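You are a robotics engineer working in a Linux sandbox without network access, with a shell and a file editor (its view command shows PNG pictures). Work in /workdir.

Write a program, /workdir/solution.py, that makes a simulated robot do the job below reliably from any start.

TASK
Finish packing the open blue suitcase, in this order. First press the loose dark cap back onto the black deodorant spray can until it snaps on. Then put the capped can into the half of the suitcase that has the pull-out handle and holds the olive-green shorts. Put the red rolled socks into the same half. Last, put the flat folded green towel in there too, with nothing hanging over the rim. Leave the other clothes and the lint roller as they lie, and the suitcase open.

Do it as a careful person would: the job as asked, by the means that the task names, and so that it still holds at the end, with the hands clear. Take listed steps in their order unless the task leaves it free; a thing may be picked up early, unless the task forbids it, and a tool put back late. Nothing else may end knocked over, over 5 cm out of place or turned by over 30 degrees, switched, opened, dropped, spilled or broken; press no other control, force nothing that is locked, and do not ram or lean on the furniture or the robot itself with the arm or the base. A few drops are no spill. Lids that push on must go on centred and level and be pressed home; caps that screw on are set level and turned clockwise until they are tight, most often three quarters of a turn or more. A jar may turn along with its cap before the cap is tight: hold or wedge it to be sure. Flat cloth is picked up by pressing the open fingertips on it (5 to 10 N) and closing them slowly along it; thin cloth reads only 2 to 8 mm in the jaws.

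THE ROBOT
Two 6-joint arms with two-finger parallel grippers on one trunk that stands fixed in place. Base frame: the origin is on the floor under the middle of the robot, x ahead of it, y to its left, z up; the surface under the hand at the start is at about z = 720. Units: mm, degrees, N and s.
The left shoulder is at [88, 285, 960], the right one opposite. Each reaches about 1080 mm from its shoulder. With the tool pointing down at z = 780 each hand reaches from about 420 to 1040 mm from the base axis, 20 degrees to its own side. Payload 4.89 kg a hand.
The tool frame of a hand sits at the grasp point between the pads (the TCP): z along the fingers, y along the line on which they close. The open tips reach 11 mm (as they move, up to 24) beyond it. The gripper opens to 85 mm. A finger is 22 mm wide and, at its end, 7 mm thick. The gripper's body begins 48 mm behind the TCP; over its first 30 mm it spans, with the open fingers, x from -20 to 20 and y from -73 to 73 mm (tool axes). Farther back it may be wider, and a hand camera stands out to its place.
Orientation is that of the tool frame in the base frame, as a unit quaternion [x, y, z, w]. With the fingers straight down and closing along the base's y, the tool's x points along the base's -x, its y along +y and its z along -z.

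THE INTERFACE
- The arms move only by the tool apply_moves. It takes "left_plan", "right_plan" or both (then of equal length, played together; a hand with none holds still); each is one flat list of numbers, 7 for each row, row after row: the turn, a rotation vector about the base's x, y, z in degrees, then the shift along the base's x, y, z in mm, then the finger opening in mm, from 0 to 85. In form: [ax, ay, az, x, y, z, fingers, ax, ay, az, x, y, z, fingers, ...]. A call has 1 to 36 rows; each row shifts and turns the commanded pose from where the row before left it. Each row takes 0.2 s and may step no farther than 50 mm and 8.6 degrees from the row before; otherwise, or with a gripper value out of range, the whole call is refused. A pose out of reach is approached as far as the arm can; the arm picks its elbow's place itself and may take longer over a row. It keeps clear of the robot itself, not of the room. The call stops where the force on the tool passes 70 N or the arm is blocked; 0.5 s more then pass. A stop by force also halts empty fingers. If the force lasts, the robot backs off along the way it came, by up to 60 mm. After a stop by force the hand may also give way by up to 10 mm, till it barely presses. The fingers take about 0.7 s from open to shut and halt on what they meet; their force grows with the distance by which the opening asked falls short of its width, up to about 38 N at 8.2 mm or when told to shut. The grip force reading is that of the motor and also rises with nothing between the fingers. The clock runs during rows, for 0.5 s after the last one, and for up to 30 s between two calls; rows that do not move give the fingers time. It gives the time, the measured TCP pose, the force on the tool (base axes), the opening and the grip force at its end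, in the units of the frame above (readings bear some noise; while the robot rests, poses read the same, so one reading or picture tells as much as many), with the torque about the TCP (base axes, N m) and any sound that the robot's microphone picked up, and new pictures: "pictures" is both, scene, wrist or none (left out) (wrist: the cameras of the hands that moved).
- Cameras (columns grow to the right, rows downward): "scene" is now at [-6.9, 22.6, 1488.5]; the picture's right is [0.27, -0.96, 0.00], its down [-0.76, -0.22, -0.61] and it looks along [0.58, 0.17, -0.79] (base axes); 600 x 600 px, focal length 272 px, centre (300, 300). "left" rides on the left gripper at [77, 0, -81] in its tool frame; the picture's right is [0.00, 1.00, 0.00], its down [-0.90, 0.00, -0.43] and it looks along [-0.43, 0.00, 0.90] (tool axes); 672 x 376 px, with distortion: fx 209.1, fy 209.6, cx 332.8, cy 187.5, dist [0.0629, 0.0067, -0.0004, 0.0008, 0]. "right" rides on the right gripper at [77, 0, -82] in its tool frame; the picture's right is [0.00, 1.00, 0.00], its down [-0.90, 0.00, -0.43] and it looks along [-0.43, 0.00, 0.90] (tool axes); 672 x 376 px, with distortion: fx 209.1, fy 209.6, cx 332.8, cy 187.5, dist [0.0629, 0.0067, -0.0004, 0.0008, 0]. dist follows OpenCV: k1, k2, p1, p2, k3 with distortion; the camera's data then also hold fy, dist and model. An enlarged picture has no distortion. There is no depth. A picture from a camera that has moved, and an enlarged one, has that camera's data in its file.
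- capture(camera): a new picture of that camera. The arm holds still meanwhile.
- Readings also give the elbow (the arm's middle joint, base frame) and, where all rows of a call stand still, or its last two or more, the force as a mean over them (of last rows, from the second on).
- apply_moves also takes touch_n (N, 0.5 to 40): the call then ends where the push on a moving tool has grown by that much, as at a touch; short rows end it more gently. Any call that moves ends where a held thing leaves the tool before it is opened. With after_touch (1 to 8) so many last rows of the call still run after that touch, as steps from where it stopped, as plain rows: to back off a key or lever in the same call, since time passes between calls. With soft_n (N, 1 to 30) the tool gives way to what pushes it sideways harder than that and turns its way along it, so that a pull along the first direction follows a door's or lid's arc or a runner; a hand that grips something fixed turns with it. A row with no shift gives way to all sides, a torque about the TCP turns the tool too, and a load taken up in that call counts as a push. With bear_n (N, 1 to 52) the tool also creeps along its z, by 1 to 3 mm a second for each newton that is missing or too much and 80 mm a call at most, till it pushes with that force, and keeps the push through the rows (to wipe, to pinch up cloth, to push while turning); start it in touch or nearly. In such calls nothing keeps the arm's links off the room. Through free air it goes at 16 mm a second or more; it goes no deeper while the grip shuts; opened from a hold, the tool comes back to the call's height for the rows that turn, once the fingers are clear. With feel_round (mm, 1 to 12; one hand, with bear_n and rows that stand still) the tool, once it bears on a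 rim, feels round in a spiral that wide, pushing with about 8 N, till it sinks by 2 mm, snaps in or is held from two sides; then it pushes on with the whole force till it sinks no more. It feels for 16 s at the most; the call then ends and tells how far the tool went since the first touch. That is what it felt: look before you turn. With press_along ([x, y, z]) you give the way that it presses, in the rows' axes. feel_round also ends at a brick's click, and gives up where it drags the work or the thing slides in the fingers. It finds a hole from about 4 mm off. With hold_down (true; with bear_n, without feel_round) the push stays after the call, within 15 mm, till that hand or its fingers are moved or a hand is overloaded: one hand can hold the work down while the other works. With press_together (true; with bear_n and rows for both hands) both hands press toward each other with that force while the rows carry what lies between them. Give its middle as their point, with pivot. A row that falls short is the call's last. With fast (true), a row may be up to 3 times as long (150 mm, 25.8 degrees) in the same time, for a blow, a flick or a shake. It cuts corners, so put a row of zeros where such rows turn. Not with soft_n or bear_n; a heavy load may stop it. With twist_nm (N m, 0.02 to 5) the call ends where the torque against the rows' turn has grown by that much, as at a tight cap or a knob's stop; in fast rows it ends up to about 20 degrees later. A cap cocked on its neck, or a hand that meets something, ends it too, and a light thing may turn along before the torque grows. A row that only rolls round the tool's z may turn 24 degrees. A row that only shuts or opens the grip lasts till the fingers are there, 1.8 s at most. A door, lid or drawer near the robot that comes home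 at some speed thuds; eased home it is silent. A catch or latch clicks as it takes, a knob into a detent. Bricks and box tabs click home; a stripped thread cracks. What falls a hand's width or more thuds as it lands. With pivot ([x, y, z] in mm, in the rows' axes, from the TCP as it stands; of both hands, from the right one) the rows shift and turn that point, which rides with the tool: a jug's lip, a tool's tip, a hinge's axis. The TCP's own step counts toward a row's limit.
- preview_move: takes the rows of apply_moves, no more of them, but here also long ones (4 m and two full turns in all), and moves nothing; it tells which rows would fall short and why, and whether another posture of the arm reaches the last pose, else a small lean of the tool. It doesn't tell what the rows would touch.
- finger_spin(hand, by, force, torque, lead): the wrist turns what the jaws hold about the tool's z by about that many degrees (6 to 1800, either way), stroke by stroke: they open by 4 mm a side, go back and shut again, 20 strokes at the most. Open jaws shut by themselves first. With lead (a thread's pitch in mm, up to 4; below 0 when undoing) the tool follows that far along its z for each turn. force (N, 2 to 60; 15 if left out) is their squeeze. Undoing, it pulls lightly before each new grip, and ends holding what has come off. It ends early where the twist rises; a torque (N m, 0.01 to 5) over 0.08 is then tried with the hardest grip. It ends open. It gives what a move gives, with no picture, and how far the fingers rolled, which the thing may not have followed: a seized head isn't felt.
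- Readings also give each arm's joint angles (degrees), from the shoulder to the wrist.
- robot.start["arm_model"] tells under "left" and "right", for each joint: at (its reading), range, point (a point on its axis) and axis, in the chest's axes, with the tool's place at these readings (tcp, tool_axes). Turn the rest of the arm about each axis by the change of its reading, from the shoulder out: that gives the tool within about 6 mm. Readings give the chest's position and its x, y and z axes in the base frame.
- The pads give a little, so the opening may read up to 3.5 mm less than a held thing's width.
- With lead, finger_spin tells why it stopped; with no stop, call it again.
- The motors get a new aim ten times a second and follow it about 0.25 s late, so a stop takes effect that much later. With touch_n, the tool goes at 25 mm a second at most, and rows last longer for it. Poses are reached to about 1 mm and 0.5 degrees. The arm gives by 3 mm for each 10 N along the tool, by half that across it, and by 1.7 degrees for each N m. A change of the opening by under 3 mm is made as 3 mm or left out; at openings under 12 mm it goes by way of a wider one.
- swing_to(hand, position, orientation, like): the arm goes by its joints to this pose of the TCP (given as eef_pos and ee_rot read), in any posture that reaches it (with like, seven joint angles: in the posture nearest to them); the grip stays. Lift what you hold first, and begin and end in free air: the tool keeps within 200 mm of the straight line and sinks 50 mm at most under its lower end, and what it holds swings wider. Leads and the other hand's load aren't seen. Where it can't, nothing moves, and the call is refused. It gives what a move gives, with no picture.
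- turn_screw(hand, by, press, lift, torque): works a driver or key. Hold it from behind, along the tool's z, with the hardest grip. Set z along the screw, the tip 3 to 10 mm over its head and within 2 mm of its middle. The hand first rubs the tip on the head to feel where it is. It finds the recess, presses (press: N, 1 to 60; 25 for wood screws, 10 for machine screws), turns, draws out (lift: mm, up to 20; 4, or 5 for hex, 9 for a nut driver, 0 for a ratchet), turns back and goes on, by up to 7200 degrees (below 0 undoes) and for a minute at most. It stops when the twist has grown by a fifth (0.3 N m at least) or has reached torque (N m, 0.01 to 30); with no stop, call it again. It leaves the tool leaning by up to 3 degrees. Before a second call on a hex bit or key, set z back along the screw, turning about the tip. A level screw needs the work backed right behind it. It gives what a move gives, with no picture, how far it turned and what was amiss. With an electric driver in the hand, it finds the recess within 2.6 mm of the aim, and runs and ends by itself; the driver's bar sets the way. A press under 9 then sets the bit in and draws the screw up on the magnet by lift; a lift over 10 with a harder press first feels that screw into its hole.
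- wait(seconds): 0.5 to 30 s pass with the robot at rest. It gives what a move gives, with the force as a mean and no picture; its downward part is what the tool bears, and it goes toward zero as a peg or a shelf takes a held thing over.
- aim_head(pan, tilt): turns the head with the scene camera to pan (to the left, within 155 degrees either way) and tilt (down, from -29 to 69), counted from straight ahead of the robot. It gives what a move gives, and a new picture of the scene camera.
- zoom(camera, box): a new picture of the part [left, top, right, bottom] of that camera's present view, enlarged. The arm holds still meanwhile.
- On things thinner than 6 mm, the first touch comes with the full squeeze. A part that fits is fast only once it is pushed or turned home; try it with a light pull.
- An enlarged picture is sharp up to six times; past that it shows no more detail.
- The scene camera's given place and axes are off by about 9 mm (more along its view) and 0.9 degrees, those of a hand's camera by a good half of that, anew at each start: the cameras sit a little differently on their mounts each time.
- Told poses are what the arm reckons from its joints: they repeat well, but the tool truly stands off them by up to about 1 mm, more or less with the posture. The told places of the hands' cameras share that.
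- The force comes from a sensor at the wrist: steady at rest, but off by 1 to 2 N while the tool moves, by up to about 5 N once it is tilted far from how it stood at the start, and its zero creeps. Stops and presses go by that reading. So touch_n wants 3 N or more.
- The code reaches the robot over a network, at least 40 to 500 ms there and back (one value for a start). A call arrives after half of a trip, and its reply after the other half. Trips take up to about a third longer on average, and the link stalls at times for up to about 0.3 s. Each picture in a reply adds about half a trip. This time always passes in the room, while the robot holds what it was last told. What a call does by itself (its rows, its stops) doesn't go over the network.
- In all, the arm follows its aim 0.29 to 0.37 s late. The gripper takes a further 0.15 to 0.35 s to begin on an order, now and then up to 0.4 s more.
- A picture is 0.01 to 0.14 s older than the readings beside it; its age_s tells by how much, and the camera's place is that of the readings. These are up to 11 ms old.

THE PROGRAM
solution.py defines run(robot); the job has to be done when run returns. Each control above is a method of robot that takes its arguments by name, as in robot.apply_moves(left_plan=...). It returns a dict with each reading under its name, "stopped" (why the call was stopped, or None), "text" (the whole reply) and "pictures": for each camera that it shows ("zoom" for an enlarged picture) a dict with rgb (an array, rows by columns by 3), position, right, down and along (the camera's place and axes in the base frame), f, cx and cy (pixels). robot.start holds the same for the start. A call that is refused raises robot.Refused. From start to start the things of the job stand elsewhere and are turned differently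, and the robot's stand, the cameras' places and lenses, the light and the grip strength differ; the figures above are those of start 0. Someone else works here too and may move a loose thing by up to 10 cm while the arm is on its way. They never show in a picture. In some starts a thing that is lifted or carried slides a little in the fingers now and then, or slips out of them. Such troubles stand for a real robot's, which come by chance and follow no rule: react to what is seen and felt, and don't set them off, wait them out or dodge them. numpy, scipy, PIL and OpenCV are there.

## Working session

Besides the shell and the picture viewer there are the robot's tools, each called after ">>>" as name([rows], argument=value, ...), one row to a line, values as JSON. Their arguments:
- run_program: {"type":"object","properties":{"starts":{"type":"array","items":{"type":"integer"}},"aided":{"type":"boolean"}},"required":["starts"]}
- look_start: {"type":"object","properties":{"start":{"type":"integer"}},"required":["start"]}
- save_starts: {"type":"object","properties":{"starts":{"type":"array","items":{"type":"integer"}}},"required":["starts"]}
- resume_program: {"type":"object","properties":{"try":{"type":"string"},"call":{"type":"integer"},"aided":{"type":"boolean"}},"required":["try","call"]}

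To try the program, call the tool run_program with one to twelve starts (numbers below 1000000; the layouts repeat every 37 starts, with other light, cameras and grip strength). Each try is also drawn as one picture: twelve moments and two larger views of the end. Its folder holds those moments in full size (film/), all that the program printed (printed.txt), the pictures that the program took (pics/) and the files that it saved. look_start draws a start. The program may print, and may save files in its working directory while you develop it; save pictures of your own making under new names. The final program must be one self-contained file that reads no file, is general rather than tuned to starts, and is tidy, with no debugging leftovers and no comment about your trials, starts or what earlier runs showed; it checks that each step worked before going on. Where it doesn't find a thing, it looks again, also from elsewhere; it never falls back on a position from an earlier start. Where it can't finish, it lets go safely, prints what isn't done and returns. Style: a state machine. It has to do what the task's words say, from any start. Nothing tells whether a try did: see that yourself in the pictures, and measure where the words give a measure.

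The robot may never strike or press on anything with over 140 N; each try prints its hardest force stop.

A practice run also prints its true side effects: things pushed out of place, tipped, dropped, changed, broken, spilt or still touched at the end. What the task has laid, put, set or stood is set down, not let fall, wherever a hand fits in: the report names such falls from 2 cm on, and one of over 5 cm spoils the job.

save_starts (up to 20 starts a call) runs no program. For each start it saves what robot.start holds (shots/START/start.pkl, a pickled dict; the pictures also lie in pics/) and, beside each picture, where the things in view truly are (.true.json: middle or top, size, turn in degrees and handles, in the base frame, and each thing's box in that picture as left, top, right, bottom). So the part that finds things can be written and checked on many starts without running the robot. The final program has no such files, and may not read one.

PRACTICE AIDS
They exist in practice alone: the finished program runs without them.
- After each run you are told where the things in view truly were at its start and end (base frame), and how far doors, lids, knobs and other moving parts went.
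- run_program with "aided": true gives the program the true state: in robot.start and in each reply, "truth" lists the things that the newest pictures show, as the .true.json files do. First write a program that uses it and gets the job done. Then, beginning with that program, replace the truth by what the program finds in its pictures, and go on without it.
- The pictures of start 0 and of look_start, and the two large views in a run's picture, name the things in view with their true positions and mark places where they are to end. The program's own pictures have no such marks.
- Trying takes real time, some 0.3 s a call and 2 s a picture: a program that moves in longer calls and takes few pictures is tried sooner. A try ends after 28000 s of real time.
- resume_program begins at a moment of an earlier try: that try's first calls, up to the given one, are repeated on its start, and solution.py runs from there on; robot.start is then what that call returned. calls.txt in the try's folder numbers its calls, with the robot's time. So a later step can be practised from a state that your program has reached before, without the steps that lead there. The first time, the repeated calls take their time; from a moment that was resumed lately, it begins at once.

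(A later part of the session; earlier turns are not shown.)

```bash
cd /workdir && cat src/d_picture.py src/e_eyes.py
```

```text
# ---------------------------------------------------------------- pictures

class Picture:
    """An undistorted picture together with the pose of its camera."""

    def __init__(self, data, error=np.zeros(6)):
        self.rgb = np.asarray(data["rgb"], np.float32)
        self.smooth = cv2.GaussianBlur(self.rgb, (0, 0), 1.8)
        self.told = np.array(data["position"], float), np.array([data["right"], data["down"], data["along"]], float)
        self.focal = float(data["f"])
        self.middle = np.array([data["cx"], data["cy"]], float) - 0.5
        self._edges = {}
        self.correct(error)

    def correct(self, error):
        """Sets the camera's pose off the told one by a shift and a turn about its own axes."""
        position, frame = self.told
        self.position = position + error[:3] @ frame
        self.frame = Rotation.from_rotvec(error[3:], degrees=True).as_matrix().T @ frame

    def pixels(self, points):
        seen = (points - self.position) @ self.frame.T
        return self.middle + self.focal * seen[..., :2] / np.maximum(seen[..., 2:], 1.0)

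    def scale(self, point):
        """Pixels for each mm at a place."""
        return self.focal / max((point - self.position) @ self.frame[2], 50.0)

    def shows(self, points):
        pixels = self.pixels(points)
        return np.all((pixels >= 0.0) & (pixels <= np.array(self.rgb.shape[1::-1]) - 1.0), axis=-1)

    @staticmethod
    def sample(image, pixels):
        """The image's values at any array of pixels; zero beyond its border."""
        flat = pixels.reshape(-1, 2).astype(np.float32)
        grid = np.pad(flat, ((0, -len(flat) % 1024), (0, 0))).reshape(-1, 1024, 2)
        values = cv2.remap(image, grid, None, cv2.INTER_LINEAR)
        return values.reshape(-1, *image.shape[2:])[:len(flat)].reshape(*pixels.shape[:-1], *image.shape[2:])

    def tints(self, points):
        """How much redder and how much bluer than green the picture is at places, as logarithms."""
        logs = np.log(self.sample(self.smooth, self.pixels(points)) + 4.0)
        return logs[..., 0] - logs[..., 1], logs[..., 2] - logs[..., 1]

    def edges(self, blur, crisp):
        """Edge directions as doubled-angle vectors: up to 1 long on any clear edge, or (crisp) growing with contrast."""
        key = (round(max(blur, 0.8), 1), crisp)
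        if key not in self._edges:
            smooth = cv2.GaussianBlur(np.sqrt(self.rgb + 6.0), (0, 0), key[0])
            du, dv = (cv2.Sobel(smooth, cv2.CV_32F, *order) for order in ((1, 0), (0, 1)))
            uu, vv, uv = (du * du).sum(axis=2), (dv * dv).sum(axis=2), (du * dv).sum(axis=2)
            power = uu + vv + 6.0 * np.percentile(uu + vv, 35) + (0.6 / key[0]) ** 2
            self._edges[key] = np.dstack([uu - vv, 2.0 * uv]) / (power ** (0.7 if crisp else 1.0))[..., None]
        return self._edges[key]

    def agreement(self, outline, blur, crisp=False):
        """How well outlines (points, their directions, their weights) lie on the picture's edges."""
        points, directions, weights = outline
        pixels = self.pixels(points)
        run = self.pixels(points + directions) - pixels
        du, dv = run[..., 0], run[..., 1]
        edge = self.sample(self.edges(blur, crisp), pixels)
        along = (edge[..., 0] * (dv * dv - du * du) - edge[..., 1] * 2.0 * du * dv) / (du * du + dv * dv + 1e-9)
        return (along * weights).sum(axis=-1) / weights.sum(axis=-1)

    def contrast(self, inner, outer):
        """How much lighter sets of places are than others, from -1 to 1; blue counts as dark."""
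        light, dark = (self.sample(self.smooth, self.pixels(points))[..., 0].mean(axis=-1) for points in (inner, outer))
        return (light - dark) / (light + dark + 10.0)


def grid(centre, reach, step):
    """Places on a level square grid round a centre."""
    steps = np.arange(-math.ceil(reach / step), math.ceil(reach / step) + 1) * step
    return centre + np.stack(np.broadcast_arrays(steps[:, None], steps[None, :], 0.0), axis=-1)


@dataclass(frozen=True)
class Shape:
    """A turned solid: corners (height, radius) of its profile from foot to head, and how much each ring counts."""
    profile: tuple
    ring_weights: tuple
    side_weight: float
    labelled: bool = False

    @property
    def length(self):
        return self.profile[-1][0]

    @property
    def radius(self):
        return self.profile[0][1]

    def outline(self, centres, axis, eye, count=24):
        """The edges that an eye sees of the solid at each of these centres."""
        centres = np.asarray(centres, float)[..., None, :]
        corners = np.array([(0.0, 0.0), *self.profile, (self.length, 0.0)]) - (self.length / 2.0, 0.0)
        faces = np.diff(corners, axis=0)
        first = unit(np.cross(axis, (0.6, 0.48, 0.64)))
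        angles = np.linspace(0.0, 2.0 * math.pi, count, endpoint=False)[:, None]
        spokes = np.cos(angles) * first + np.sin(angles) * np.cross(axis, first)
        parts = []
        for (height, radius), before, after, weight in zip(corners[1:], faces, faces[1:], self.ring_weights):
            if weight:
                points = centres + height * axis + radius * spokes
                facing = [((eye - points) * (rise * spokes - widening * axis)).sum(axis=-1) > 0.0
                          for rise, widening in (before, after)]
                parts.append((points, np.cross(axis, spokes), weight * (facing[0] | facing[1])))
        toward = eye - centres - ((eye - centres) @ axis)[..., None] * axis
        distance = np.maximum(np.linalg.norm(toward, axis=-1, keepdims=True), 1e-3)
        near = np.minimum(RADIUS / distance, 1.0)
        straight = max(height for height, radius in self.profile if radius >= RADIUS - 1.0)
        heights = np.linspace(0.05, 0.95, count // 2)[:, None] * straight + corners[1][0]
        for side in (-1.0, 1.0):
            spoke = (near * toward + side * np.sqrt(1.0 - near ** 2) * np.cross(axis, toward)) / distance
            slant = np.clip(2.0 * (distance - RADIUS) / np.linalg.norm(eye - centres, axis=-1, keepdims=True), 0.0, 1.0)
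            parts.append((centres + heights * axis + RADIUS * spoke, axis, self.side_weight * slant[..., 0]))
        return (np.concatenate([points for points, _, _ in parts], axis=-2),
                np.concatenate([np.broadcast_to(way, points.shape[-2:]) for points, way, _ in parts]),
                np.concatenate([np.broadcast_to(weight, points.shape[:-1]) for points, _, weight in parts], axis=-1))

    def score(self, picture, centres, axis, blur, count=48, crisp=False):
        """How well the solid at each of these centres fits a picture: by its edges, and by its label if it lies."""
        eye, centres = picture.position, np.asarray(centres, float)
        blur *= picture.scale(centres.reshape(-1, 3).mean(axis=0))
        score = picture.agreement(self.outline(centres, axis, eye, count), blur, crisp)
        if self.labelled and abs(axis[2]) < 0.5:
            side = np.cross(axis, eye - centres[..., None, :])
            side /= np.linalg.norm(side, axis=-1, keepdims=True)
            label, *dark = (centres[..., None, :] + (marks[:, :1] - self.length / 2.0) * axis + marks[:, 1:] * side
                            + 0.7 * RADIUS * np.cross(side, axis) for marks in (LABEL, OVER_LABEL, BESIDE_LABEL))
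            lack = np.min([picture.contrast(label, places) for places in dark], axis=0) - 0.25
            score = score + np.minimum(lack, 0.15 * lack)
        return score


# Places (height, aside) on the can's white label and on the dark round it.
LABEL = np.array([(height, aside) for height in (15, 35, 55, 75, 95) for aside in (-15, 0, 15)], float)
OVER_LABEL = np.array([(height, aside) for height in (112, 132, 152) for aside in (-16, 16)], float)
BESIDE_LABEL = np.array([(height, aside) for height in (25, 55, 85) for aside in (-32, 32)], float)

BARE_CAN = Shape(((0.0, RADIUS), (BODY_HEIGHT, RADIUS), (137.0, COLLAR_RADIUS), (COLLAR_HEIGHT, COLLAR_RADIUS),
                  (COLLAR_HEIGHT, 13.0), (COLLAR_HEIGHT, 8.0), (BARE_HEIGHT, 8.0)), (0.7, 0.7, 0, 1, 0.7, 0, 1), 1.5, True)
CAN_TOP = Shape(BARE_CAN.profile, (0, 0, 0, 1, 0.7, 0, 1), 0.0)
CAPPED_CAN = Shape(((0.0, RADIUS), (BODY_HEIGHT - 1.0, RADIUS), (CAPPED_HEIGHT - 5.0, RADIUS - 1.0), (CAPPED_HEIGHT, 0.0)),
                   (0.8, 0.5, 1, 0), 1.5, True)
CAP = Shape(((0.0, RADIUS), (CAP_HEIGHT - 5.0, RADIUS - 1.0), (CAP_HEIGHT, 0.0)), (0.6, 1, 0), 0.4)
SOCKS = Shape(((0.0, SOCKS_RADIUS), (SOCKS_LENGTH, SOCKS_RADIUS)), (1, 1), 1.0)


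def fit(picture, thing):
    """How well a thing fits a picture, up to 1."""
    return float(thing.shape.score(picture, thing.centre, thing.axis, 0.8))


def polish(picture, thing, reach):
    """Shifts a guess, and if it lies also turns it and slides it lengthways, till it fits a picture best."""
    def choose(places, axes, blur):
        scores = np.array([shape.score(picture, places, way, blur, crisp=thing.upright) for way in axes])
        way, place = np.unravel_index(scores.argmax(), scores.shape)
        return places[place], axes[way]

    centre, axis, shape = thing.centre, thing.axis, thing.shape
    for step in (reach / 3.0, reach / 9.0, reach / 27.0):
        axes = [axis] if thing.upright else [turned(UP, turn * step * 160.0 / shape.length) @ axis for turn in range(-3, 4)]
        centre, axis = choose(grid(centre, 3.0 * step, step).reshape(-1, 3), axes, max(0.6 * step, 0.5))
        if not thing.upright:
            centre, axis = choose(centre + np.linspace(-0.4, 0.4, 101)[:, None] * shape.length * axis, [axis, -axis], 0.8)
    return Thing(centre, axis, shape)


def matches(picture, half, shape, centre, reach, lying=False, count=6):
    """The best matches of a shape that stands or lies on the floor within reach of a place."""
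    step = 5.0 if lying else 3.0
    axes = [heading(angle) for angle in range(0, 360, 12)] if lying else [UP]
    places = grid(centre, reach, step)
    places[..., 2] = half.floor(places) + (RADIUS if lying else shape.length / 2.0)
    inside = picture.shows(places) & (np.linalg.norm((places - centre)[..., :2], axis=-1) <= reach + step)
    if not inside.any():
        return []
    scores = np.full((len(axes), *inside.shape), -2.0)
    for layer, axis in zip(scores, axes):
        layer[inside] = np.concatenate([shape.score(picture, part, axis, 0.5 * step, 16)
                                        for part in np.array_split(places[inside], 1 + inside.sum() // 4000)])
    tops = np.argwhere((scores == ndimage.maximum_filter(scores, size=(3, 7, 7))) & inside)
    tops = tops[np.argsort(-scores[tuple(tops.T)])[:count]]
    found = [polish(picture, Thing(places[row, column], axes[way], shape), 1.3 * step) for way, row, column in tops]
    return sorted(found, key=lambda thing: -fit(picture, thing))


def fit_suitcase(picture, half, reach, turn):
    """Moves a half within reach, and turns it within turn, till both halves' rims sit best; gives (score, half)."""
    def agreement(places, yaw, blur, crisp):
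        model = Half(np.zeros(3), yaw, half.hinge)
        points, directions = np.concatenate([model.rim(), model.rim(WALL), model.other().rim()], axis=1)
        outline = places + points, directions, np.repeat([1.0, 0.8, 0.4], len(points) // 3)
        return picture.agreement(outline, blur * picture.scale(half.point(0.0, 0.0)), crisp)

    step = min(reach / 16.0, 12.0)
    while step > 0.6:
        places = grid(half.centre, reach, step).reshape(-1, 1, 3)
        yaws = half.yaw + grid(np.zeros(3), turn, step / 4.0)[0, :, 1]
        scores = np.array([agreement(places, yaw, 0.5 * step, step < 6.0) for yaw in yaws])
        yaw, place = np.unravel_index(scores.argmax(), scores.shape)
        half = replace(half, centre=places[place, 0], yaw=float(yaws[yaw]))
        reach, turn, step = 1.6 * step, 0.3 * step, 0.3 * step
    return float(agreement(half.centre, half.yaw, 1.5, False)), half


COLOURS = {
    "red": lambda red, blue: (red > 0.35) & (blue > -0.4) & (red - blue > 0.3),
    "green": lambda red, blue: (red + blue < -0.26) & (red < 0.0) & (blue < 0.0),
    "olive": lambda red, blue: (np.abs(red) < 0.13) & (blue < -0.11),
    "blue": lambda red, blue: (red < -0.2) & (blue > 0.35),
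}
PATCH_STEP = 2.0


def patch(picture, colour, centre, reach):
    """The places, level with centre and within reach of it, that the largest patch of a colour covers."""
    places = grid(centre, reach, PATCH_STEP)
    mask = ndimage.binary_closing(COLOURS[colour](*picture.tints(places)) & picture.shows(places))
    labels, count = ndimage.label(ndimage.binary_opening(mask, iterations=3))
    return places[labels == 1 + np.bincount(labels.ravel(), minlength=2)[1:].argmax()]


def shows_table(picture, thing):
    """Whether the blue of the table is seen where a thing would hide it."""
    places = thing.centre + np.linspace(-0.42, 0.42, 9)[:, None] * thing.shape.length * thing.axis
    return COLOURS["blue"](*picture.tints(places)).sum() >= 2


def area(places):
    return len(places) * PATCH_STEP ** 2


# ---------------------------------------------------------------- the cameras

class Camera:
    """A camera that takes enlarged pictures of places, corrected for how it truly sits."""

    def __init__(self, link, name):
        self.link, self.name = link, name
        self.plain = Picture(link.readings["pictures"][name])
        self.error = np.zeros(6)

    def _zoom(self, place, reach):
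        size = np.array(self.plain.rgb.shape[1::-1])
        half = max(self.plain.scale(place) * reach, size[1] / 12.0)
        middle = np.clip(self.plain.pixels(place), 10.0, size - 10.0)
        box = np.concatenate([np.maximum(middle - half, 0), np.minimum(middle + half, size)])
        reply = self.link.call("zoom", camera=self.name, box=[int(round(v)) for v in box])
        return Picture(reply["pictures"]["zoom"], self.error)


class HeadCamera(Camera):
    def picture(self, place, reach):
        """A picture of all within reach of a place; the head turns to it if need be."""
        way = place - self.plain.position
        if not self.plain.shows(grid(place, reach, reach)).all() and unit(way) @ self.plain.frame[2] < 0.97:
            tilt = math.degrees(math.atan2(-way[2], math.hypot(way[0], way[1])))
            self.plain = Picture(self.link.call("aim_head", pan=azimuth(way), tilt=min(tilt, 68.0))["pictures"]["scene"])
        return self._zoom(place, reach)

    def learn(self, seen, true):
        """Shifts the camera's pose so that what was seen at one place would be seen at its true one."""
        self.error[:3] += self.plain.frame @ at_height(true - seen, 0.0)


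class HandCamera(Camera):
    def __init__(self, link, arm):
        super().__init__(link, arm.name)
        self.arm = arm
        self.mount = (self.plain.position - arm.place) @ arm.axes, self.plain.frame @ arm.axes

    def picture(self, place, reach):
        self.plain.position = self.arm.place + self.arm.axes @ self.mount[0]
        self.plain.frame = self.mount[1] @ self.arm.axes.T
        return self._zoom(place, reach)

    def pose_over(self, place, height, side, back=0.0, aside=0.0):
        """The tool's pose that puts the camera so high over a place, and so far back and aside from it."""
        axes = tool_axes(side)
        return place + height * UP + axes @ (np.array([back, aside, 0.0]) - self.mount[0]), axes

    def calibrate(self, half, can):
        """Finds how the camera truly sits from five looks at the bare can's top; gives the can's place."""
        def poses(side):
            top = at_height(can, TABLE_Z + COLLAR_HEIGHT)
            return [self.pose_over(top, height, side + turn, back, aside) for height, turn, back, aside in (
                (230, -90, 0, 0), (165, 0, 120, 0), (165, 0, 40, 100), (165, 0, 40, -100), (160, 90, 0, 0))]

        side = max(range(0, 360, 15), key=lambda side: min(self.link.use(self.arm).ease(*pose) for pose in poses(side)))
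        looks = []
        for index in range(5):
            self.arm.travel(*poses(side)[index], height=TABLE_Z + 205.0)
            picture = self.picture(at_height(can, TABLE_Z + COLLAR_HEIGHT), 55.0 if looks else 90.0)
            seen = best(picture, matches(picture, half, CAN_TOP, can, 30.0 if looks else 70.0), 0.45)
            if not seen:
                raise Failed("the can's top was not seen where the can had stood")
            can = can if looks else seen.centre
            looks.append((picture, picture.pixels(at_height(seen.centre, TABLE_Z + COLLAR_HEIGHT))))

        def misfit(guess):
            top, misses = at_height(guess[6:], TABLE_Z + COLLAR_HEIGHT), []
            for picture, pixel in looks:
                picture.correct(guess[:6])
                misses.append((picture.pixels(top) - pixel) / picture.scale(top))
            return np.concatenate([*misses, 0.4 * guess[:6] / (4.0, 4.0, 6.0, 0.5, 0.5, 0.5)])

        solution = optimize.least_squares(misfit, np.concatenate([np.zeros(6), can[:2]]))
        if np.abs(solution.fun[:10]).max() > 2.0:
            raise Failed("the looks at the can's top do not agree")
        self.error = solution.x[:6]
        return at_height(solution.x[6:], can[2])


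def best(picture, things, least):
    """The thing whose outline fits best, if it fits at least so well."""
    score, thing = max(((fit(picture, thing), thing) for thing in things), key=lambda pair: pair[0], default=(0.0, None))
    return thing if score >= least else None


class Eyes:
    """Finds the suitcase and the loose things, and remembers where they were last seen."""

    TABLE_VIEWS = [np.array([520.0, y, TABLE_Z + 50.0]) for y in (50.0, 550.0, -450.0)]
    SWEEP = [np.array([x, y, TABLE_Z + 30.0]) for x in (330.0, 590.0, 850.0) for y in np.arange(-680.0, 800.0, 240.0)]

    def __init__(self, link):
        self.link = link
        self.head = HeadCamera(link, "scene")
        self.hands = {arm: HandCamera(link, arm) for arm in link.arms}
        self.half = None
        self.seen = {}

    # What one picture shows.

    def _solid(self, picture, place, reach, standing, lying, possible):
        """The best match of a standing shape if it is a clear one, else the best of all standing and lying ones."""
        found = []
        for shapes, lies in ((standing, False), (lying, True)):
            found += [thing for shape in shapes for thing in matches(picture, self.half, shape, place, reach, lies)
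                      if possible(thing) and not shows_table(picture, thing)]
            thing = best(picture, found, 0.5 if lies else 0.62)
            if thing and (thing.upright or fit(picture, thing) > 0.55):
                return thing
        return None

    def _can(self, picture, place, reach):
        shapes = BARE_CAN, CAPPED_CAN
        return self._solid(picture, place, reach, shapes, shapes[self.link.snapped:], lambda can: True)

    def _cap(self, picture, place, reach):
        def clear_of_can(cap):
            sight = cap.centre + np.linspace(0.0, 0.6, 40)[:, None, None] * (picture.position - cap.centre)
            return np.linalg.norm(sight - self.seen["can"].spine(), axis=-1).min() > RADIUS + 12.0

        return self._solid(picture, place, reach, [CAP], [CAP], clear_of_can)

    def _socks(self, picture, place, reach):
        places = patch(picture, "red", at_height(place, self.half.floor(place) + SOCKS_RADIUS), reach + 50.0)
        if not 0.3 < area(places) / (2.0 * SOCKS_RADIUS * SOCKS_LENGTH) < 2.0:
            return None
        long_way = np.linalg.eigh(np.cov(places[:, :2].T))[1][:, 1]
        return Thing(places.mean(axis=0), heading(azimuth(long_way)), SOCKS)

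    def _towel(self, picture, place, reach):
        places = patch(picture, "green", at_height(place, TABLE_Z + TOWEL_THICKNESS), reach + 200.0)
        if area(places) < 0.15 * np.prod(TOWEL_SIZE):
            return None
        centre, size, angle = cv2.minAreaRect(places[:, :2].astype(np.float32))
        centre = at_height(centre, places[0, 2])
        flat = (np.abs(np.sort(size) - np.sort(TOWEL_SIZE)).max() < 30.0 and area(places) > 0.85 * np.prod(size)
                and self.half.beside(places).min() > 0.0)
        return Cloth(centre, heading(angle + 90.0 * (size[1] > size[0])), places=places, flat=flat)

    def spot(self, name, camera, place, reach):
        """Takes a picture and gives the thing that it shows within reach of a place, or None."""
        picture = camera.picture(place, reach + {"towel": 150.0, "can": 50.0}.get(name, 25.0))
        return getattr(self, f"_{name}")(picture, place, reach)

    # Looking round.

    def over(self, place, height=330.0, sides=range(0, 360, 15), back=30.0):
        """Brings a hand's camera over a place, the left one where it reaches; gives that camera."""
        options = []
        for arm, camera in self.hands.items():
            for side in sides:
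                for extra in (0.0, 120.0, 260.0):
                    pose = camera.pose_over(at_height(place, TABLE_Z), height, side, back + extra)
                    turn = abs(arm.roll(*pose) - arm.roll(arm.place, arm.axes))
                    merit = 5.0 * min(arm.ease(*pose), 15.0) + 40.0 * arm.side - 0.4 * extra - 0.05 * turn
                    options.append((merit, camera, pose))
        _, camera, pose = max(options, key=lambda option: option[0])
        arm = self.link.use(camera.arm)
        arm.opening = arm.opening if arm.holding else OPEN
        arm.travel(*pose)
        return camera

    def _looks(self, name):
        """Cameras, places and reaches to try in turn for a thing, nearest to where it was last seen first."""
        last = self.seen.get(name) or (self.seen["can"] if name == "cap" else None)
        near = last.centre if last else self.half.point(0.0, -self.half.hinge * 300.0)
        if last:
            yield self.over(near, 430.0 if name == "towel" else 330.0), near, 140.0
        views = [(self.head, place, 380.0) for place in self.TABLE_VIEWS]
        views += [(camera, at_height(arm.rest[0], TABLE_Z), 220.0) for arm, camera in self.hands.items()]
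        for view in sorted(views, key=lambda view: apart(view[1], near)):
            self.link.park()
            yield view
        for place in sorted(self.SWEEP, key=lambda place: apart(place, near)):
            yield self.over(place, 370.0, back=90.0), place, 180.0

    def _remember(self, name, thing):
        """Notes where a thing is; pictures do not tell the cap's two ends apart, so they keep their sense."""
        if name == "cap" and name in self.seen and thing.axis @ self.seen[name].axis < -0.7:
            thing.axis = -thing.axis
        self.seen[name] = thing
        return thing

    def lose(self, name, place):
        """Notes that a thing has come down somewhere under a place."""
        self.seen[name] = replace(self.seen[name], centre=at_height(place, self.half.floor(place) + RADIUS))

    def find(self, name):
        """Searches for a thing till a hand's camera has seen it from straight above."""
        for camera, place, reach in self._looks(name):
            thing = self.spot(name, camera, place, reach)
            for _ in range(3):
                if thing is None:
                    break
                if camera is not self.head and apart(thing.centre, place) < 35.0:
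                    return self._remember(name, thing)
                place = thing.centre
                camera = self.over(place, 430.0 if name == "towel" else 330.0)
                thing = self.spot(name, camera, place, 70.0)
        raise Failed(f"the {name} was not found")

    def check(self, name, reach=60.0):
        """Looks at a thing again from where the working hand is; gives how far it is from where it was seen."""
        old, camera = self.seen[name], self.hands[self.link.arm]
        if name in ("can", "cap"):
            picture = camera.picture(old.centre, reach + 0.3 * old.shape.length)
            found = matches(picture, self.half, old.shape, old.centre, reach) if old.upright else [polish(picture, old, 9.0)]
            new = best(picture, found, 0.35)
        else:
            new = self.spot(name, camera, old.centre, reach)
        if new is None:
            raise Failed(f"the {name} is no longer where it was seen")
        return apart(old.centre, self._remember(name, new).centre)

    def find_suitcase(self):
        """Finds the half that holds the shorts, roughly, with the head's camera."""
        self.link.park()
        for place in self.TABLE_VIEWS:
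            picture = self.head.picture(place, 600.0)
            for turn in (12.0, 90.0):
                score, half = fit_suitcase(picture, Half(at_height(place, 0.0), 0.0), 360.0, turn)
                shorts, half = max(((area(self._shorts(picture, part)), part) for part in (half, half.other())),
                                   key=lambda pair: pair[0])
                if score > 0.4 and shorts > 8000.0:
                    self.half = half
                    return
        raise Failed("the suitcase with the shorts was not found")

    @staticmethod
    def _shorts(picture, half):
        places = patch(picture, "olive", half.point(0.0, 0.0, SHORTS_Z), HALF_SIZE[1] / 2.0 + 50.0)
        return places[half.outside(places) < -WALL]

    def overview(self):
        """Looks into the half from above and measures its rim anew; gives the picture."""
        half, free = self.half, -self.half.hinge
        camera = self.over(half.point(0.0, 0.0), 480.0, [half.yaw + 90.0 * free], 150.0)
        picture = camera.picture(half.point(0.0, 20.0 * free), 420.0)
        score, half = fit_suitcase(picture, half, 40.0, 3.0)
        if score < 0.35:
            raise Failed("the suitcase's rim was not seen where it had been")
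        self.half = half
        return picture

    def survey(self):
        """Finds the suitcase and the can, and learns how the cameras sit."""
        self.find_suitcase()
        rough = self.half
        can = self.find("can")
        if can.upright and can.shape is BARE_CAN:
            can.centre = self.hands[self.link.arm].calibrate(self.half, can.centre)
        shorts = self._shorts(self.overview(), self.half)
        if not len(shorts):
            raise Failed("the shorts were not seen in the suitcase")
        self.half.shorts = tuple(np.percentile(self.half.local(shorts), (2.0, 98.0), axis=0))
        self.head.learn(rough.centre, self.half.centre)

    def free_places(self, near):
        """Places on the bare table with room round them, the nearest first."""
        self.link.park()
        places = grid(at_height(self.TABLE_VIEWS[0] + (50.0, 200.0, 0.0), TABLE_Z), 400.0, 4.0)
        picture = self.head.picture(places.mean(axis=(0, 1)), 450.0)
        bare = ndimage.binary_closing(COLOURS["blue"](*picture.tints(places)), iterations=3)
        room = 4.0 * ndimage.distance_transform_edt(bare & (self.half.beside(places) > 10.0))
        return sorted(places[::8, ::8][room[::8, ::8] > 38.0], key=lambda place: apart(place, near))[:25]
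```

```bash
cd /workdir && cat src/f_plan.py src/g_job.py
```

```text
# ---------------------------------------------------------------- planning a grasp

@dataclass(frozen=True)
class Grip:
    """How the fingers hold a round thing."""
    opening: float              # before and after
    slant: float = 0.0          # the tool's tilt when the thing stands on its foot
    rise: float = 0.0           # of the TCP along the thing's axis, from its middle
    short: float = 0.0          # how far the TCP stays short of that axis

    def poses(self, thing):
        """The tool's poses that hold a thing so, each with its roll round the thing's axis."""
        if thing.upright:
            options = [(side, 0.0) for side in range(0, 360, 10 if self.slant else 5)]
        else:
            options = [(azimuth(thing.axis) + flip, roll) for flip in (0.0, 180.0) for roll in (0, 15, -15, 30, -30)]
        for side, roll in options:
            lean = math.degrees(math.atan2(thing.axis @ heading(side), thing.axis[2]))
            tilt = (self.slant - lean + 180.0) % 360.0 - 180.0
            if abs(tilt) <= 70.0:
                axes = turned(thing.axis, roll) @ tool_axes(side, tilt)
                yield thing.centre + self.rise * thing.axis - self.short * axes[:, 2], axes, roll


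@dataclass
class Move:
    """A plan to take a thing from where it is to a goal."""
    arm: Arm
    grip: Grip
    grasp: tuple                # the tool's poses
    release: tuple = None
    goal: Thing = None
    room: float = 0.0           # round the hand at the grasp, in mm


def approach(place, axes, distance=60.0):
    """The place from which the hand closes in on a pose: behind and above it, between the planes of the pads."""
    return place - distance * axes[:, 2] + 0.6 * distance * (UP - axes[2, 1] * axes[:, 1])


class Planner:
    """Chooses the arm, the grip and the poses that leave the hand most room."""

    AMPLE = 10.0

    def __init__(self, arms, half, posts):
        self.arms, self.half, self.posts = arms, half, posts

    def pose(self, arm, grip, thing, roll_before):
        """The best pose for a grip on a thing, as (merit, room, pose); the less the last joint turns, the better."""
        options = [(-1e3, -1e3, None)]
        for place, axes, roll in grip.poses(thing):
            above = at_height(approach(place, axes), max(TRAVEL_Z, place[2] + 60.0))
            ease = min(arm.ease(place, axes), arm.ease(above, axes))
            if ease > 0.0:
                room = self.half.clearance(arm.shape(place, axes, grip.opening), self.posts)
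                margin = min(room, ease / 2.0)
                merit = min(margin, self.AMPLE) + 0.01 * min(margin - 40.0, 0.0) - 0.1 * abs(roll)
                options.append((merit - 0.002 * abs(arm.roll(place, axes) - roll_before), room, (place, axes)))
        return max(options, key=lambda option: option[0])

    def move(self, thing, grips, goals):
        """The best way to take a thing to one of the goals; earlier grips and goals, and the left arm, are preferred."""
        top, chosen = -200.0, None
        for arm in self.arms:
            for rank, grip in enumerate(grips):
                merit, room, grasp = self.pose(arm, grip, thing, arm.roll(arm.place, arm.axes))
                merit -= 0.8 * rank + 5.0 * (1.0 - arm.side)
                for goal in goals:
                    bound = merit - 0.04 * apart(goal.centre, goals[0].centre)
                    if bound + self.AMPLE > top:
                        goal_merit, _, release = self.pose(arm, grip, goal, arm.roll(*grasp))
                        if bound + goal_merit > top:
                            top, chosen = bound + goal_merit, Move(arm, grip, grasp, release, goal, room)
        if chosen is None:
            raise Failed("no hand can reach it")
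        return chosen

    def room_round(self, thing):
        """The level gap between a thing and the walls or posts."""
        places = thing.spine()
        return float(self.half.level_gap(places, self.posts).min()) - thing.shape.radius

    def beds(self, shape, along, across):
        """Free places for a thing to lie across the half, the nearest to the wished one first."""
        half, beds = self.half, []
        for place in grid(half.point(along, across, LINING_Z + shape.radius), 300.0, 15.0).reshape(-1, 3):
            bed = Thing(place, heading(half.yaw + 90.0), shape)
            if self.room_round(bed) > 15.0 and half.holds(place) and np.all(half.floor(bed.spine()) == LINING_Z):
                beds.append(bed)
        beds.sort(key=lambda bed: apart(bed.centre, half.point(along, across)))
        return [replace(bed, axis=way * bed.axis) for bed in beds[:90] for way in (1.0, -1.0)]


# ---------------------------------------------------------------- the job

class State(Enum):
    SURVEY = auto()
    SIZE_UP = auto()
    STAND_CAN = auto()
    PROBE_CAP = auto()
    TURN_CAP = auto()
    TAKE_CAP = auto()
    SEAT_CAP = auto()
    PRESS_CAP = auto()
    PACK_CAN = auto()
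    PACK_SOCKS = auto()
    TAKE_TOWEL = auto()
    LAY_TOWEL = auto()
    INSPECT = auto()
    DONE = auto()


# The steps of the job and their states; after a setback a step starts over from its first state.
STEPS = (
    ("look over the table", (State.SURVEY,)),
    ("cap the can and pack it", (State.SIZE_UP, State.STAND_CAN, State.PROBE_CAP, State.TURN_CAP, State.TAKE_CAP,
                                 State.SEAT_CAP, State.PRESS_CAP, State.PACK_CAN)),
    ("pack the socks", (State.PACK_SOCKS,)),
    ("pack the towel", (State.TAKE_TOWEL, State.LAY_TOWEL, State.INSPECT)),
)
MOST_VISITS = 30                # to one state
MOST_REPEATS = 5                # of one setback, slips aside

CAN_BED, SOCKS_BED, TOWEL_BED = (175.0, -15.0), (180.0, 125.0), 30.0    # along and across the half
CAP_OPENING = 62.0


class Job:
    def __init__(self, robot):
        self.link = Link(robot)
        self.eyes = Eyes(self.link)
        self.troubles = Failed, robot.Refused
        self.visits = Counter()
        self.move = None
        self.cap_in_doubt = False       # whether it may stand on its head

    def run(self):
        state, setbacks = State.SURVEY, Counter()
        while state is not State.DONE:
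            step = next(index for index, (_, states) in enumerate(STEPS) if state in states)
            self.visits[state] += 1
            if self.visits[state] > MOST_VISITS or MOST_REPEATS in setbacks.values():
                print("Not done:", "; ".join(name for name, _ in STEPS[step:]))
                break
            try:
                state = getattr(self, state.name.lower())()
            except self.troubles as trouble:
                print(f"{state.name}: {trouble}")
                if isinstance(trouble, Slipped):
                    self.eyes.lose(trouble.name, trouble.place)
                else:
                    setbacks[state, str(trouble)] += 1
                self.cap_in_doubt |= "cap" in self.eyes.seen
                self.safely(self.free_hand)
                state = STEPS[step][1][0]
        self.safely(self.link.park)

    def safely(self, action):
        try:
            action()
        except self.troubles as trouble:
            print(trouble)

    def free_hand(self):
        """Sets down what the working hand still holds, opens it and lifts it clear."""
        arm = self.link.arm
        if arm.holding:
            self.safely(lambda: self.put(*self.move.grasp))
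        if arm.width < OPEN - 20.0:
            arm.let_go(arm.width + 15.0)
        arm.go(at_height(arm.place, max(arm.place[2], TRAVEL_Z)), step=25.0)

    # Touching things, taking them and putting them down.

    def planner(self, *obstacles):
        posts = [post for name in obstacles if name in self.eyes.seen for post in self.eyes.seen[name].posts()]
        return Planner(self.link.arms, self.eyes.half, posts)

    def touch(self, place, planner, way=UP):
        """Lowers the shut fingertips on a place, their long side along a level way if one is given; tells if it is felt."""
        spot = Thing(place + tip_reach(0.0) * UP, way)
        move = planner.move(spot, [Grip(0.0, 0.0 if spot.upright else 90.0)], [spot])
        arm = self.link.use(move.arm)
        arm.opening = 0.0
        arm.travel(spot.centre + 35.0 * UP, move.grasp[1])
        arm.fingers(0.0)
        return arm.feel_to(spot.centre - 14.0 * UP, 3.5, 4.0)

    def make_room(self, name, planner):
        """Draws a thing away from what hems it in, with the fingertips on its top."""
        thing = self.eyes.seen[name]
        way = max((heading(azimuth(thing.axis) + turn) for turn in range(0, 360, 30)),
                  key=lambda way: planner.room_round(thing.shifted(20.0 * way)))
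        if not self.touch(thing.top - 7.0 * way, planner, way):
            raise Failed(f"the top of the {name} was not felt")
        arm = self.link.arm
        arm.drag(42.0 * way, 5.0)
        arm.go(arm.place + 40.0 * UP, step=20.0)
        self.eyes.find(name)

    def close_in(self, name, planner, grips, goals):
        """Brings the open fingers round a thing, looking again on the way."""
        for _ in range(7):
            thing = self.eyes.seen[name]
            self.move = planner.move(thing, grips, goals or [thing])
            if self.move.room < -1.0 and not (name == "can" and thing.upright):
                self.make_room(name, planner)
                continue
            place, axes = self.move.grasp
            arm, near = self.link.use(self.move.arm), approach(place, axes)
            arm.opening = self.move.grip.opening
            arm.travel(at_height(near, max(near[2] + 80.0, TRAVEL_Z - 25.0)), axes)
            if self.eyes.check(name, 110.0) > 6.0:
                continue
            if arm.feel_to(near, 4.0):
                raise Failed(f"the hand met something on its way to the {name}")
            if self.eyes.check(name) > 6.0:
                continue
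            place = place + at_height(self.eyes.seen[name].centre - thing.centre, 0.0)
            if arm.feel_to(place, 4.0) and np.linalg.norm(arm.place - place) > 10.0:
                raise Failed(f"the hand met something beside the {name}")
            return
        raise Failed(f"the hand could not get round the {name}")

    def pick(self, name, planner, grips, goals=None):
        """Grips a thing so that it can be put down at one of the goals, and lifts it, away from the table's edge."""
        self.close_in(name, planner, grips, goals)
        arm, half, thing = self.link.arm, self.eyes.half, self.eyes.seen[name]
        width, squeeze = 2.0 * thing.shape.radius, 6.0 if thing.shape is CAP else 15.0
        arm.fingers(width - squeeze)
        if not width - 5.0 < arm.width < width + 6.0:
            raise Failed(f"the fingers did not close round the {name}")
        arm.holding = (name, width - 0.78 * squeeze)
        self.move.grasp = (arm.place, self.move.grasp[1])
        inward = 110.0 * heading(half.yaw)
        if half.local(thing.centre)[0] > -200.0 or planner.room_round(thing.shifted(inward)) < 12.0:
            inward[:] = 0.0
        height = max(TRAVEL_Z, RIM_Z + 85.0 + thing.top[2] - thing.centre[2])
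        arm.follow([(arm.place + 35.0 * UP, None), (at_height(arm.place + inward, height), None)], 30.0)

    def put(self, place, axes):
        """Carries the held thing to a pose, turning it over the suitcase if it can; sets it down and backs off."""
        arm = self.link.arm
        turn_at = next((spot for spot in np.linspace(arm.place, at_height(place, arm.place[2]), 30)
                        if self.eyes.half.holds(spot, 90.0) and min(arm.ease(spot, arm.axes), arm.ease(spot, axes)) > 10.0),
                       arm.place)
        arm.follow([(turn_at, None), (at_height(turn_at, max(turn_at[2] - 50.0, TRAVEL_Z)), axes)], 35.0)
        arm.travel(place + 70.0 * UP, axes, step=30.0)
        if not arm.feel_to(place - 30.0 * UP, 4.5):
            raise Failed("nothing was felt to set it down on")
        if arm.place[2] > place[2] + 12.0:
            arm.feel_to(place, 10.0)
        arm.let_go(min(self.move.grip.opening, arm.width + 20.0))
        near = approach(arm.place, axes)
        arm.follow([(near, None), (at_height(near, max(near[2], TRAVEL_Z)), None)], 25.0)

    def transfer(self, name, planner, grips, goals):
        """Takes a thing to one of the goals and gives it as it is seen there."""
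        if not goals:
            raise Failed(f"there is no free place for the {name}")
        self.pick(name, planner, grips, goals)
        self.put(*self.move.release)
        self.eyes.seen[name] = self.move.goal
        return self.eyes.find(name)

    # The states; each gives the next one.

    def survey(self):
        self.eyes.survey()
        return State.SIZE_UP

    def size_up(self):
        can = self.eyes.find("can")
        if can.shape is CAPPED_CAN and self.link.snapped:
            return State.PACK_CAN
        if not can.upright:
            return State.STAND_CAN
        if can.shape is CAPPED_CAN:
            return State.PRESS_CAP
        cap = self.eyes.find("cap")
        self.link.heard.clear()
        if not cap.upright:
            return State.TURN_CAP
        return State.PROBE_CAP if self.cap_in_doubt else State.TAKE_CAP

    def stand_can(self):
        can = self.eyes.seen["can"]
        goals = [Thing(place + can.shape.length / 2.0 * UP, UP, can.shape) for place in self.eyes.free_places(can.centre)]
        grips = [Grip(opening, slant, -10.0, short) for opening, short in ((75.0, 3.0), (62.0, 10.0)) for slant in (65.0, 50.0)]
        if not self.transfer("can", self.planner("cap"), grips, goals).upright:
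            raise Failed("the can did not stay standing")
        return State.SIZE_UP

    def probe_cap(self):
        cap = self.eyes.seen["cap"]
        closed = self.touch(cap.top, self.planner("can"))
        self.link.arm.go(self.link.arm.place + 60.0 * UP, step=20.0)
        cap.axis, self.cap_in_doubt = UP if closed else -UP, False
        return State.TAKE_CAP if closed else State.TURN_CAP

    def turn_cap(self):
        """Stands a lying cap up, or lays down one that stands on its head."""
        cap = self.eyes.seen["cap"]
        places = self.eyes.free_places(cap.centre)
        if cap.upright:
            goals = [Thing(place + RADIUS * UP, heading(way), CAP) for place in places for way in range(0, 360, 45)]
        else:
            goals = [Thing(place + CAP_HEIGHT / 2.0 * UP, UP, CAP) for place in places]
        grips = [Grip(CAP_OPENING, slant + 90.0 * cap.upright, 0.0, 7.0) for slant in (60.0, 50.0, 68.0)]
        self.cap_in_doubt = True
        self.transfer("cap", self.planner("can"), grips, goals)
        return State.SIZE_UP

    def take_cap(self):
        grips = [Grip(CAP_OPENING, slant, 8.5) for slant in (0.0, -14.0, -26.0)]
        self.pick("cap", self.planner("can"), grips)
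        return State.SEAT_CAP

    def seat_cap(self):
        arm, (grasp, axes) = self.move.arm, self.move.grasp
        can = self.eyes.find("can")
        if not (can.upright and can.shape is BARE_CAN):
            raise Failed("the can no longer stands ready")
        grip_height = grasp[2] - self.eyes.half.floor(self.eyes.seen["cap"].centre)
        seat = can.centre + (BODY_HEIGHT - BARE_HEIGHT / 2.0 + grip_height) * UP
        self.link.use(arm).travel(seat + 70.0 * UP, axes)
        arm.settle(seat + 65.0 * UP, axes)
        touched = arm.feel_to(seat - 10.0 * UP, 3.5, 4.0)
        if not self.link.snapped and not (touched and arm.place[2] - seat[2] < 11.0):
            arm.go(seat + 80.0 * UP, step=15.0)
            raise Failed("the cap did not come down on its seat")
        arm.let_go(CAP_OPENING + 8.0)
        arm.go(seat + 75.0 * UP, step=25.0)
        self.eyes.seen["can"] = Thing(can.centre + (CAPPED_HEIGHT - BARE_HEIGHT) / 2.0 * UP, UP, CAPPED_CAN)
        del self.eyes.seen["cap"]
        return State.PRESS_CAP

    def press_cap(self):
        can = self.eyes.find("can")
        if not (can.upright and can.shape is CAPPED_CAN):
            raise Failed("the cap does not sit on the can")
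        if not self.touch(can.top, self.planner()):
            raise Failed("the cap's top was not felt")
        arm = self.link.arm
        for force in (10.0, 20.0, 30.0, 41.0, 52.0):
            if not self.link.snapped:
                arm.bear(force, 7)
        arm.go(arm.place + 45.0 * UP, step=15.0)
        if not self.link.snapped:
            raise Failed("the cap did not snap on")
        return State.SIZE_UP

    def pack_can(self):
        planner = self.planner()
        if self.eyes.seen["can"].upright:
            grips = [Grip(OPEN, slant) for slant in (65.0, 55.0, 45.0)]
        else:
            grips = [Grip(opening, slant, 0.0, short) for opening, short in ((75.0, 2.0), (62.0, 10.0))
                     for slant in (90.0, -90.0)]
        can = self.transfer("can", planner, grips, planner.beds(CAPPED_CAN, *CAN_BED))
        if not (self.link.snapped and can.shape is CAPPED_CAN and self.eyes.half.holds(can.spine())):
            raise Failed("the can does not lie capped in the suitcase")
        return State.PACK_SOCKS

    def pack_socks(self):
        self.eyes.find("socks")
        planner = self.planner("can")
        grips = [Grip(80.0, slant) for slant in (90.0, 75.0, 105.0)]
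        socks = self.transfer("socks", planner, grips, planner.beds(SOCKS, *SOCKS_BED))
        if not self.eyes.half.holds(socks.spine()):
            raise Failed("the socks do not lie in the suitcase")
        return State.TAKE_TOWEL

    def take_towel(self):
        towel = self.eyes.find("towel")
        by_edge = towel.flat and self.visits[State.TAKE_TOWEL] <= 3
        place, axes = self.over_towel_edge() if by_edge else self.over_towel_middle()
        arm = self.link.arm
        arm.feel_to(place, 4.0, 3.0)
        arm.bear(9.0 if by_edge else 6.0, 4, list(range(52, -1, -4)) + [0] * 4)
        self.link.call("wait", seconds=0.8)
        if arm.width < (6.3 if by_edge else 2.0):
            raise Failed("the fingers did not pinch enough of the towel")
        arm.holding = ("towel", 1.2)
        self.move = Move(arm, Grip(45.0), (arm.place, axes))
        middle = self.eyes.seen["towel"].centre if by_edge else place
        arm.follow([(at_height(place + 0.2 * (middle - place), arm.place[2] + 100.0), None),
                    (at_height(middle, 1150.0), tool_axes(180.0))], 25.0)
        return State.LAY_TOWEL

    def over_towel_edge(self):
        """Brings the fingers astride the flat towel's outer short edge, where both layers end; gives the pinch's pose."""
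        arm = self.link.arm
        for _ in range(4):
            towel = self.eyes.seen["towel"]
            outward = towel.axis * math.copysign(1.0, towel.axis[1] * arm.side)
            place = towel.centre + (TOWEL_SIZE[0] / 2.0 - 18.0) * outward
            axes = turned(np.cross(outward, UP), -9.0) @ tool_axes(azimuth(outward) + 90.0 * arm.side)
            arm.opening = 56.0
            arm.travel(place + 110.0 * UP, axes)
            if self.eyes.check("towel") < 8.0:
                arm.go(place + 45.0 * UP, axes)
                return place, axes
        raise Failed("the towel does not stay in one place")

    def over_towel_middle(self):
        """Brings the fingers over the rumpled towel, clear of the walls and the packed things; gives the pinch's pose."""
        towel, half, planner = self.eyes.seen["towel"], self.eyes.half, self.planner("can", "socks")
        places = towel.places[::11]
        cover = (np.linalg.norm(places[:, None] - places, axis=-1) < 40.0).mean(axis=1)
        gaps = half.level_gap(places, planner.posts) - 30.0 * (half.floor(places) == SHORTS_Z)
        merits = cover / cover.max() + np.minimum(gaps / 50.0, 1.0) - np.linalg.norm(places - towel.centre, axis=1) / 600.0
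        place = places[merits.argmax()]
        spot = Thing(at_height(place, half.floor(place) + 20.0), UP)
        move = planner.move(spot, [Grip(56.0)], [spot])
        arm = self.link.use(move.arm)
        arm.opening = move.grip.opening
        arm.travel(at_height(place, RIM_Z + 50.0), move.grasp[1])
        return spot.centre - 15.0 * UP, move.grasp[1]

    def lay_towel(self):
        """Lets the hanging towel's end down on the half's far side and lays it out toward the arm's own side."""
        arm, half = self.link.arm, self.eyes.half

        def point(across, z):
            return half.point(TOWEL_BED, arm.side * across, z)

        upright = tool_axes(180.0)
        reaching = turned(heading(180.0 + 20.0 * arm.side), 25.0 * arm.side) @ upright
        lined_up = point(np.clip(arm.side * half.local(arm.place)[1], 0.0, 400.0), 1180.0)
        arm.follow([(lined_up, None), (point(-115.0, 1160.0), reaching)], 35.0)
        arm.follow([(point(-125.0, 1062.0), None), (point(-80.0, 1000.0), None), (point(20.0, 888.0), upright),
                    (point(70.0, 837.0), None)], 15.0)
        arm.feel_to(point(122.0, 785.0), 6.0)
        arm.let_go(45.0)
        arm.go(at_height(arm.place, TRAVEL_Z))
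        self.eyes.lose("towel", point(0.0, 0.0))
        return State.INSPECT

    def inspect(self):
        picture = self.eyes.overview()
        half = self.eyes.half
        towel = patch(picture, "green", half.point(0.0, 0.0), 400.0)
        if area(towel) < 8000.0 or not half.holds(towel, -3.0):
            raise Failed("the towel does not lie wholly within the rim")
        return State.DONE


def run(robot):
    Job(robot).run()
```

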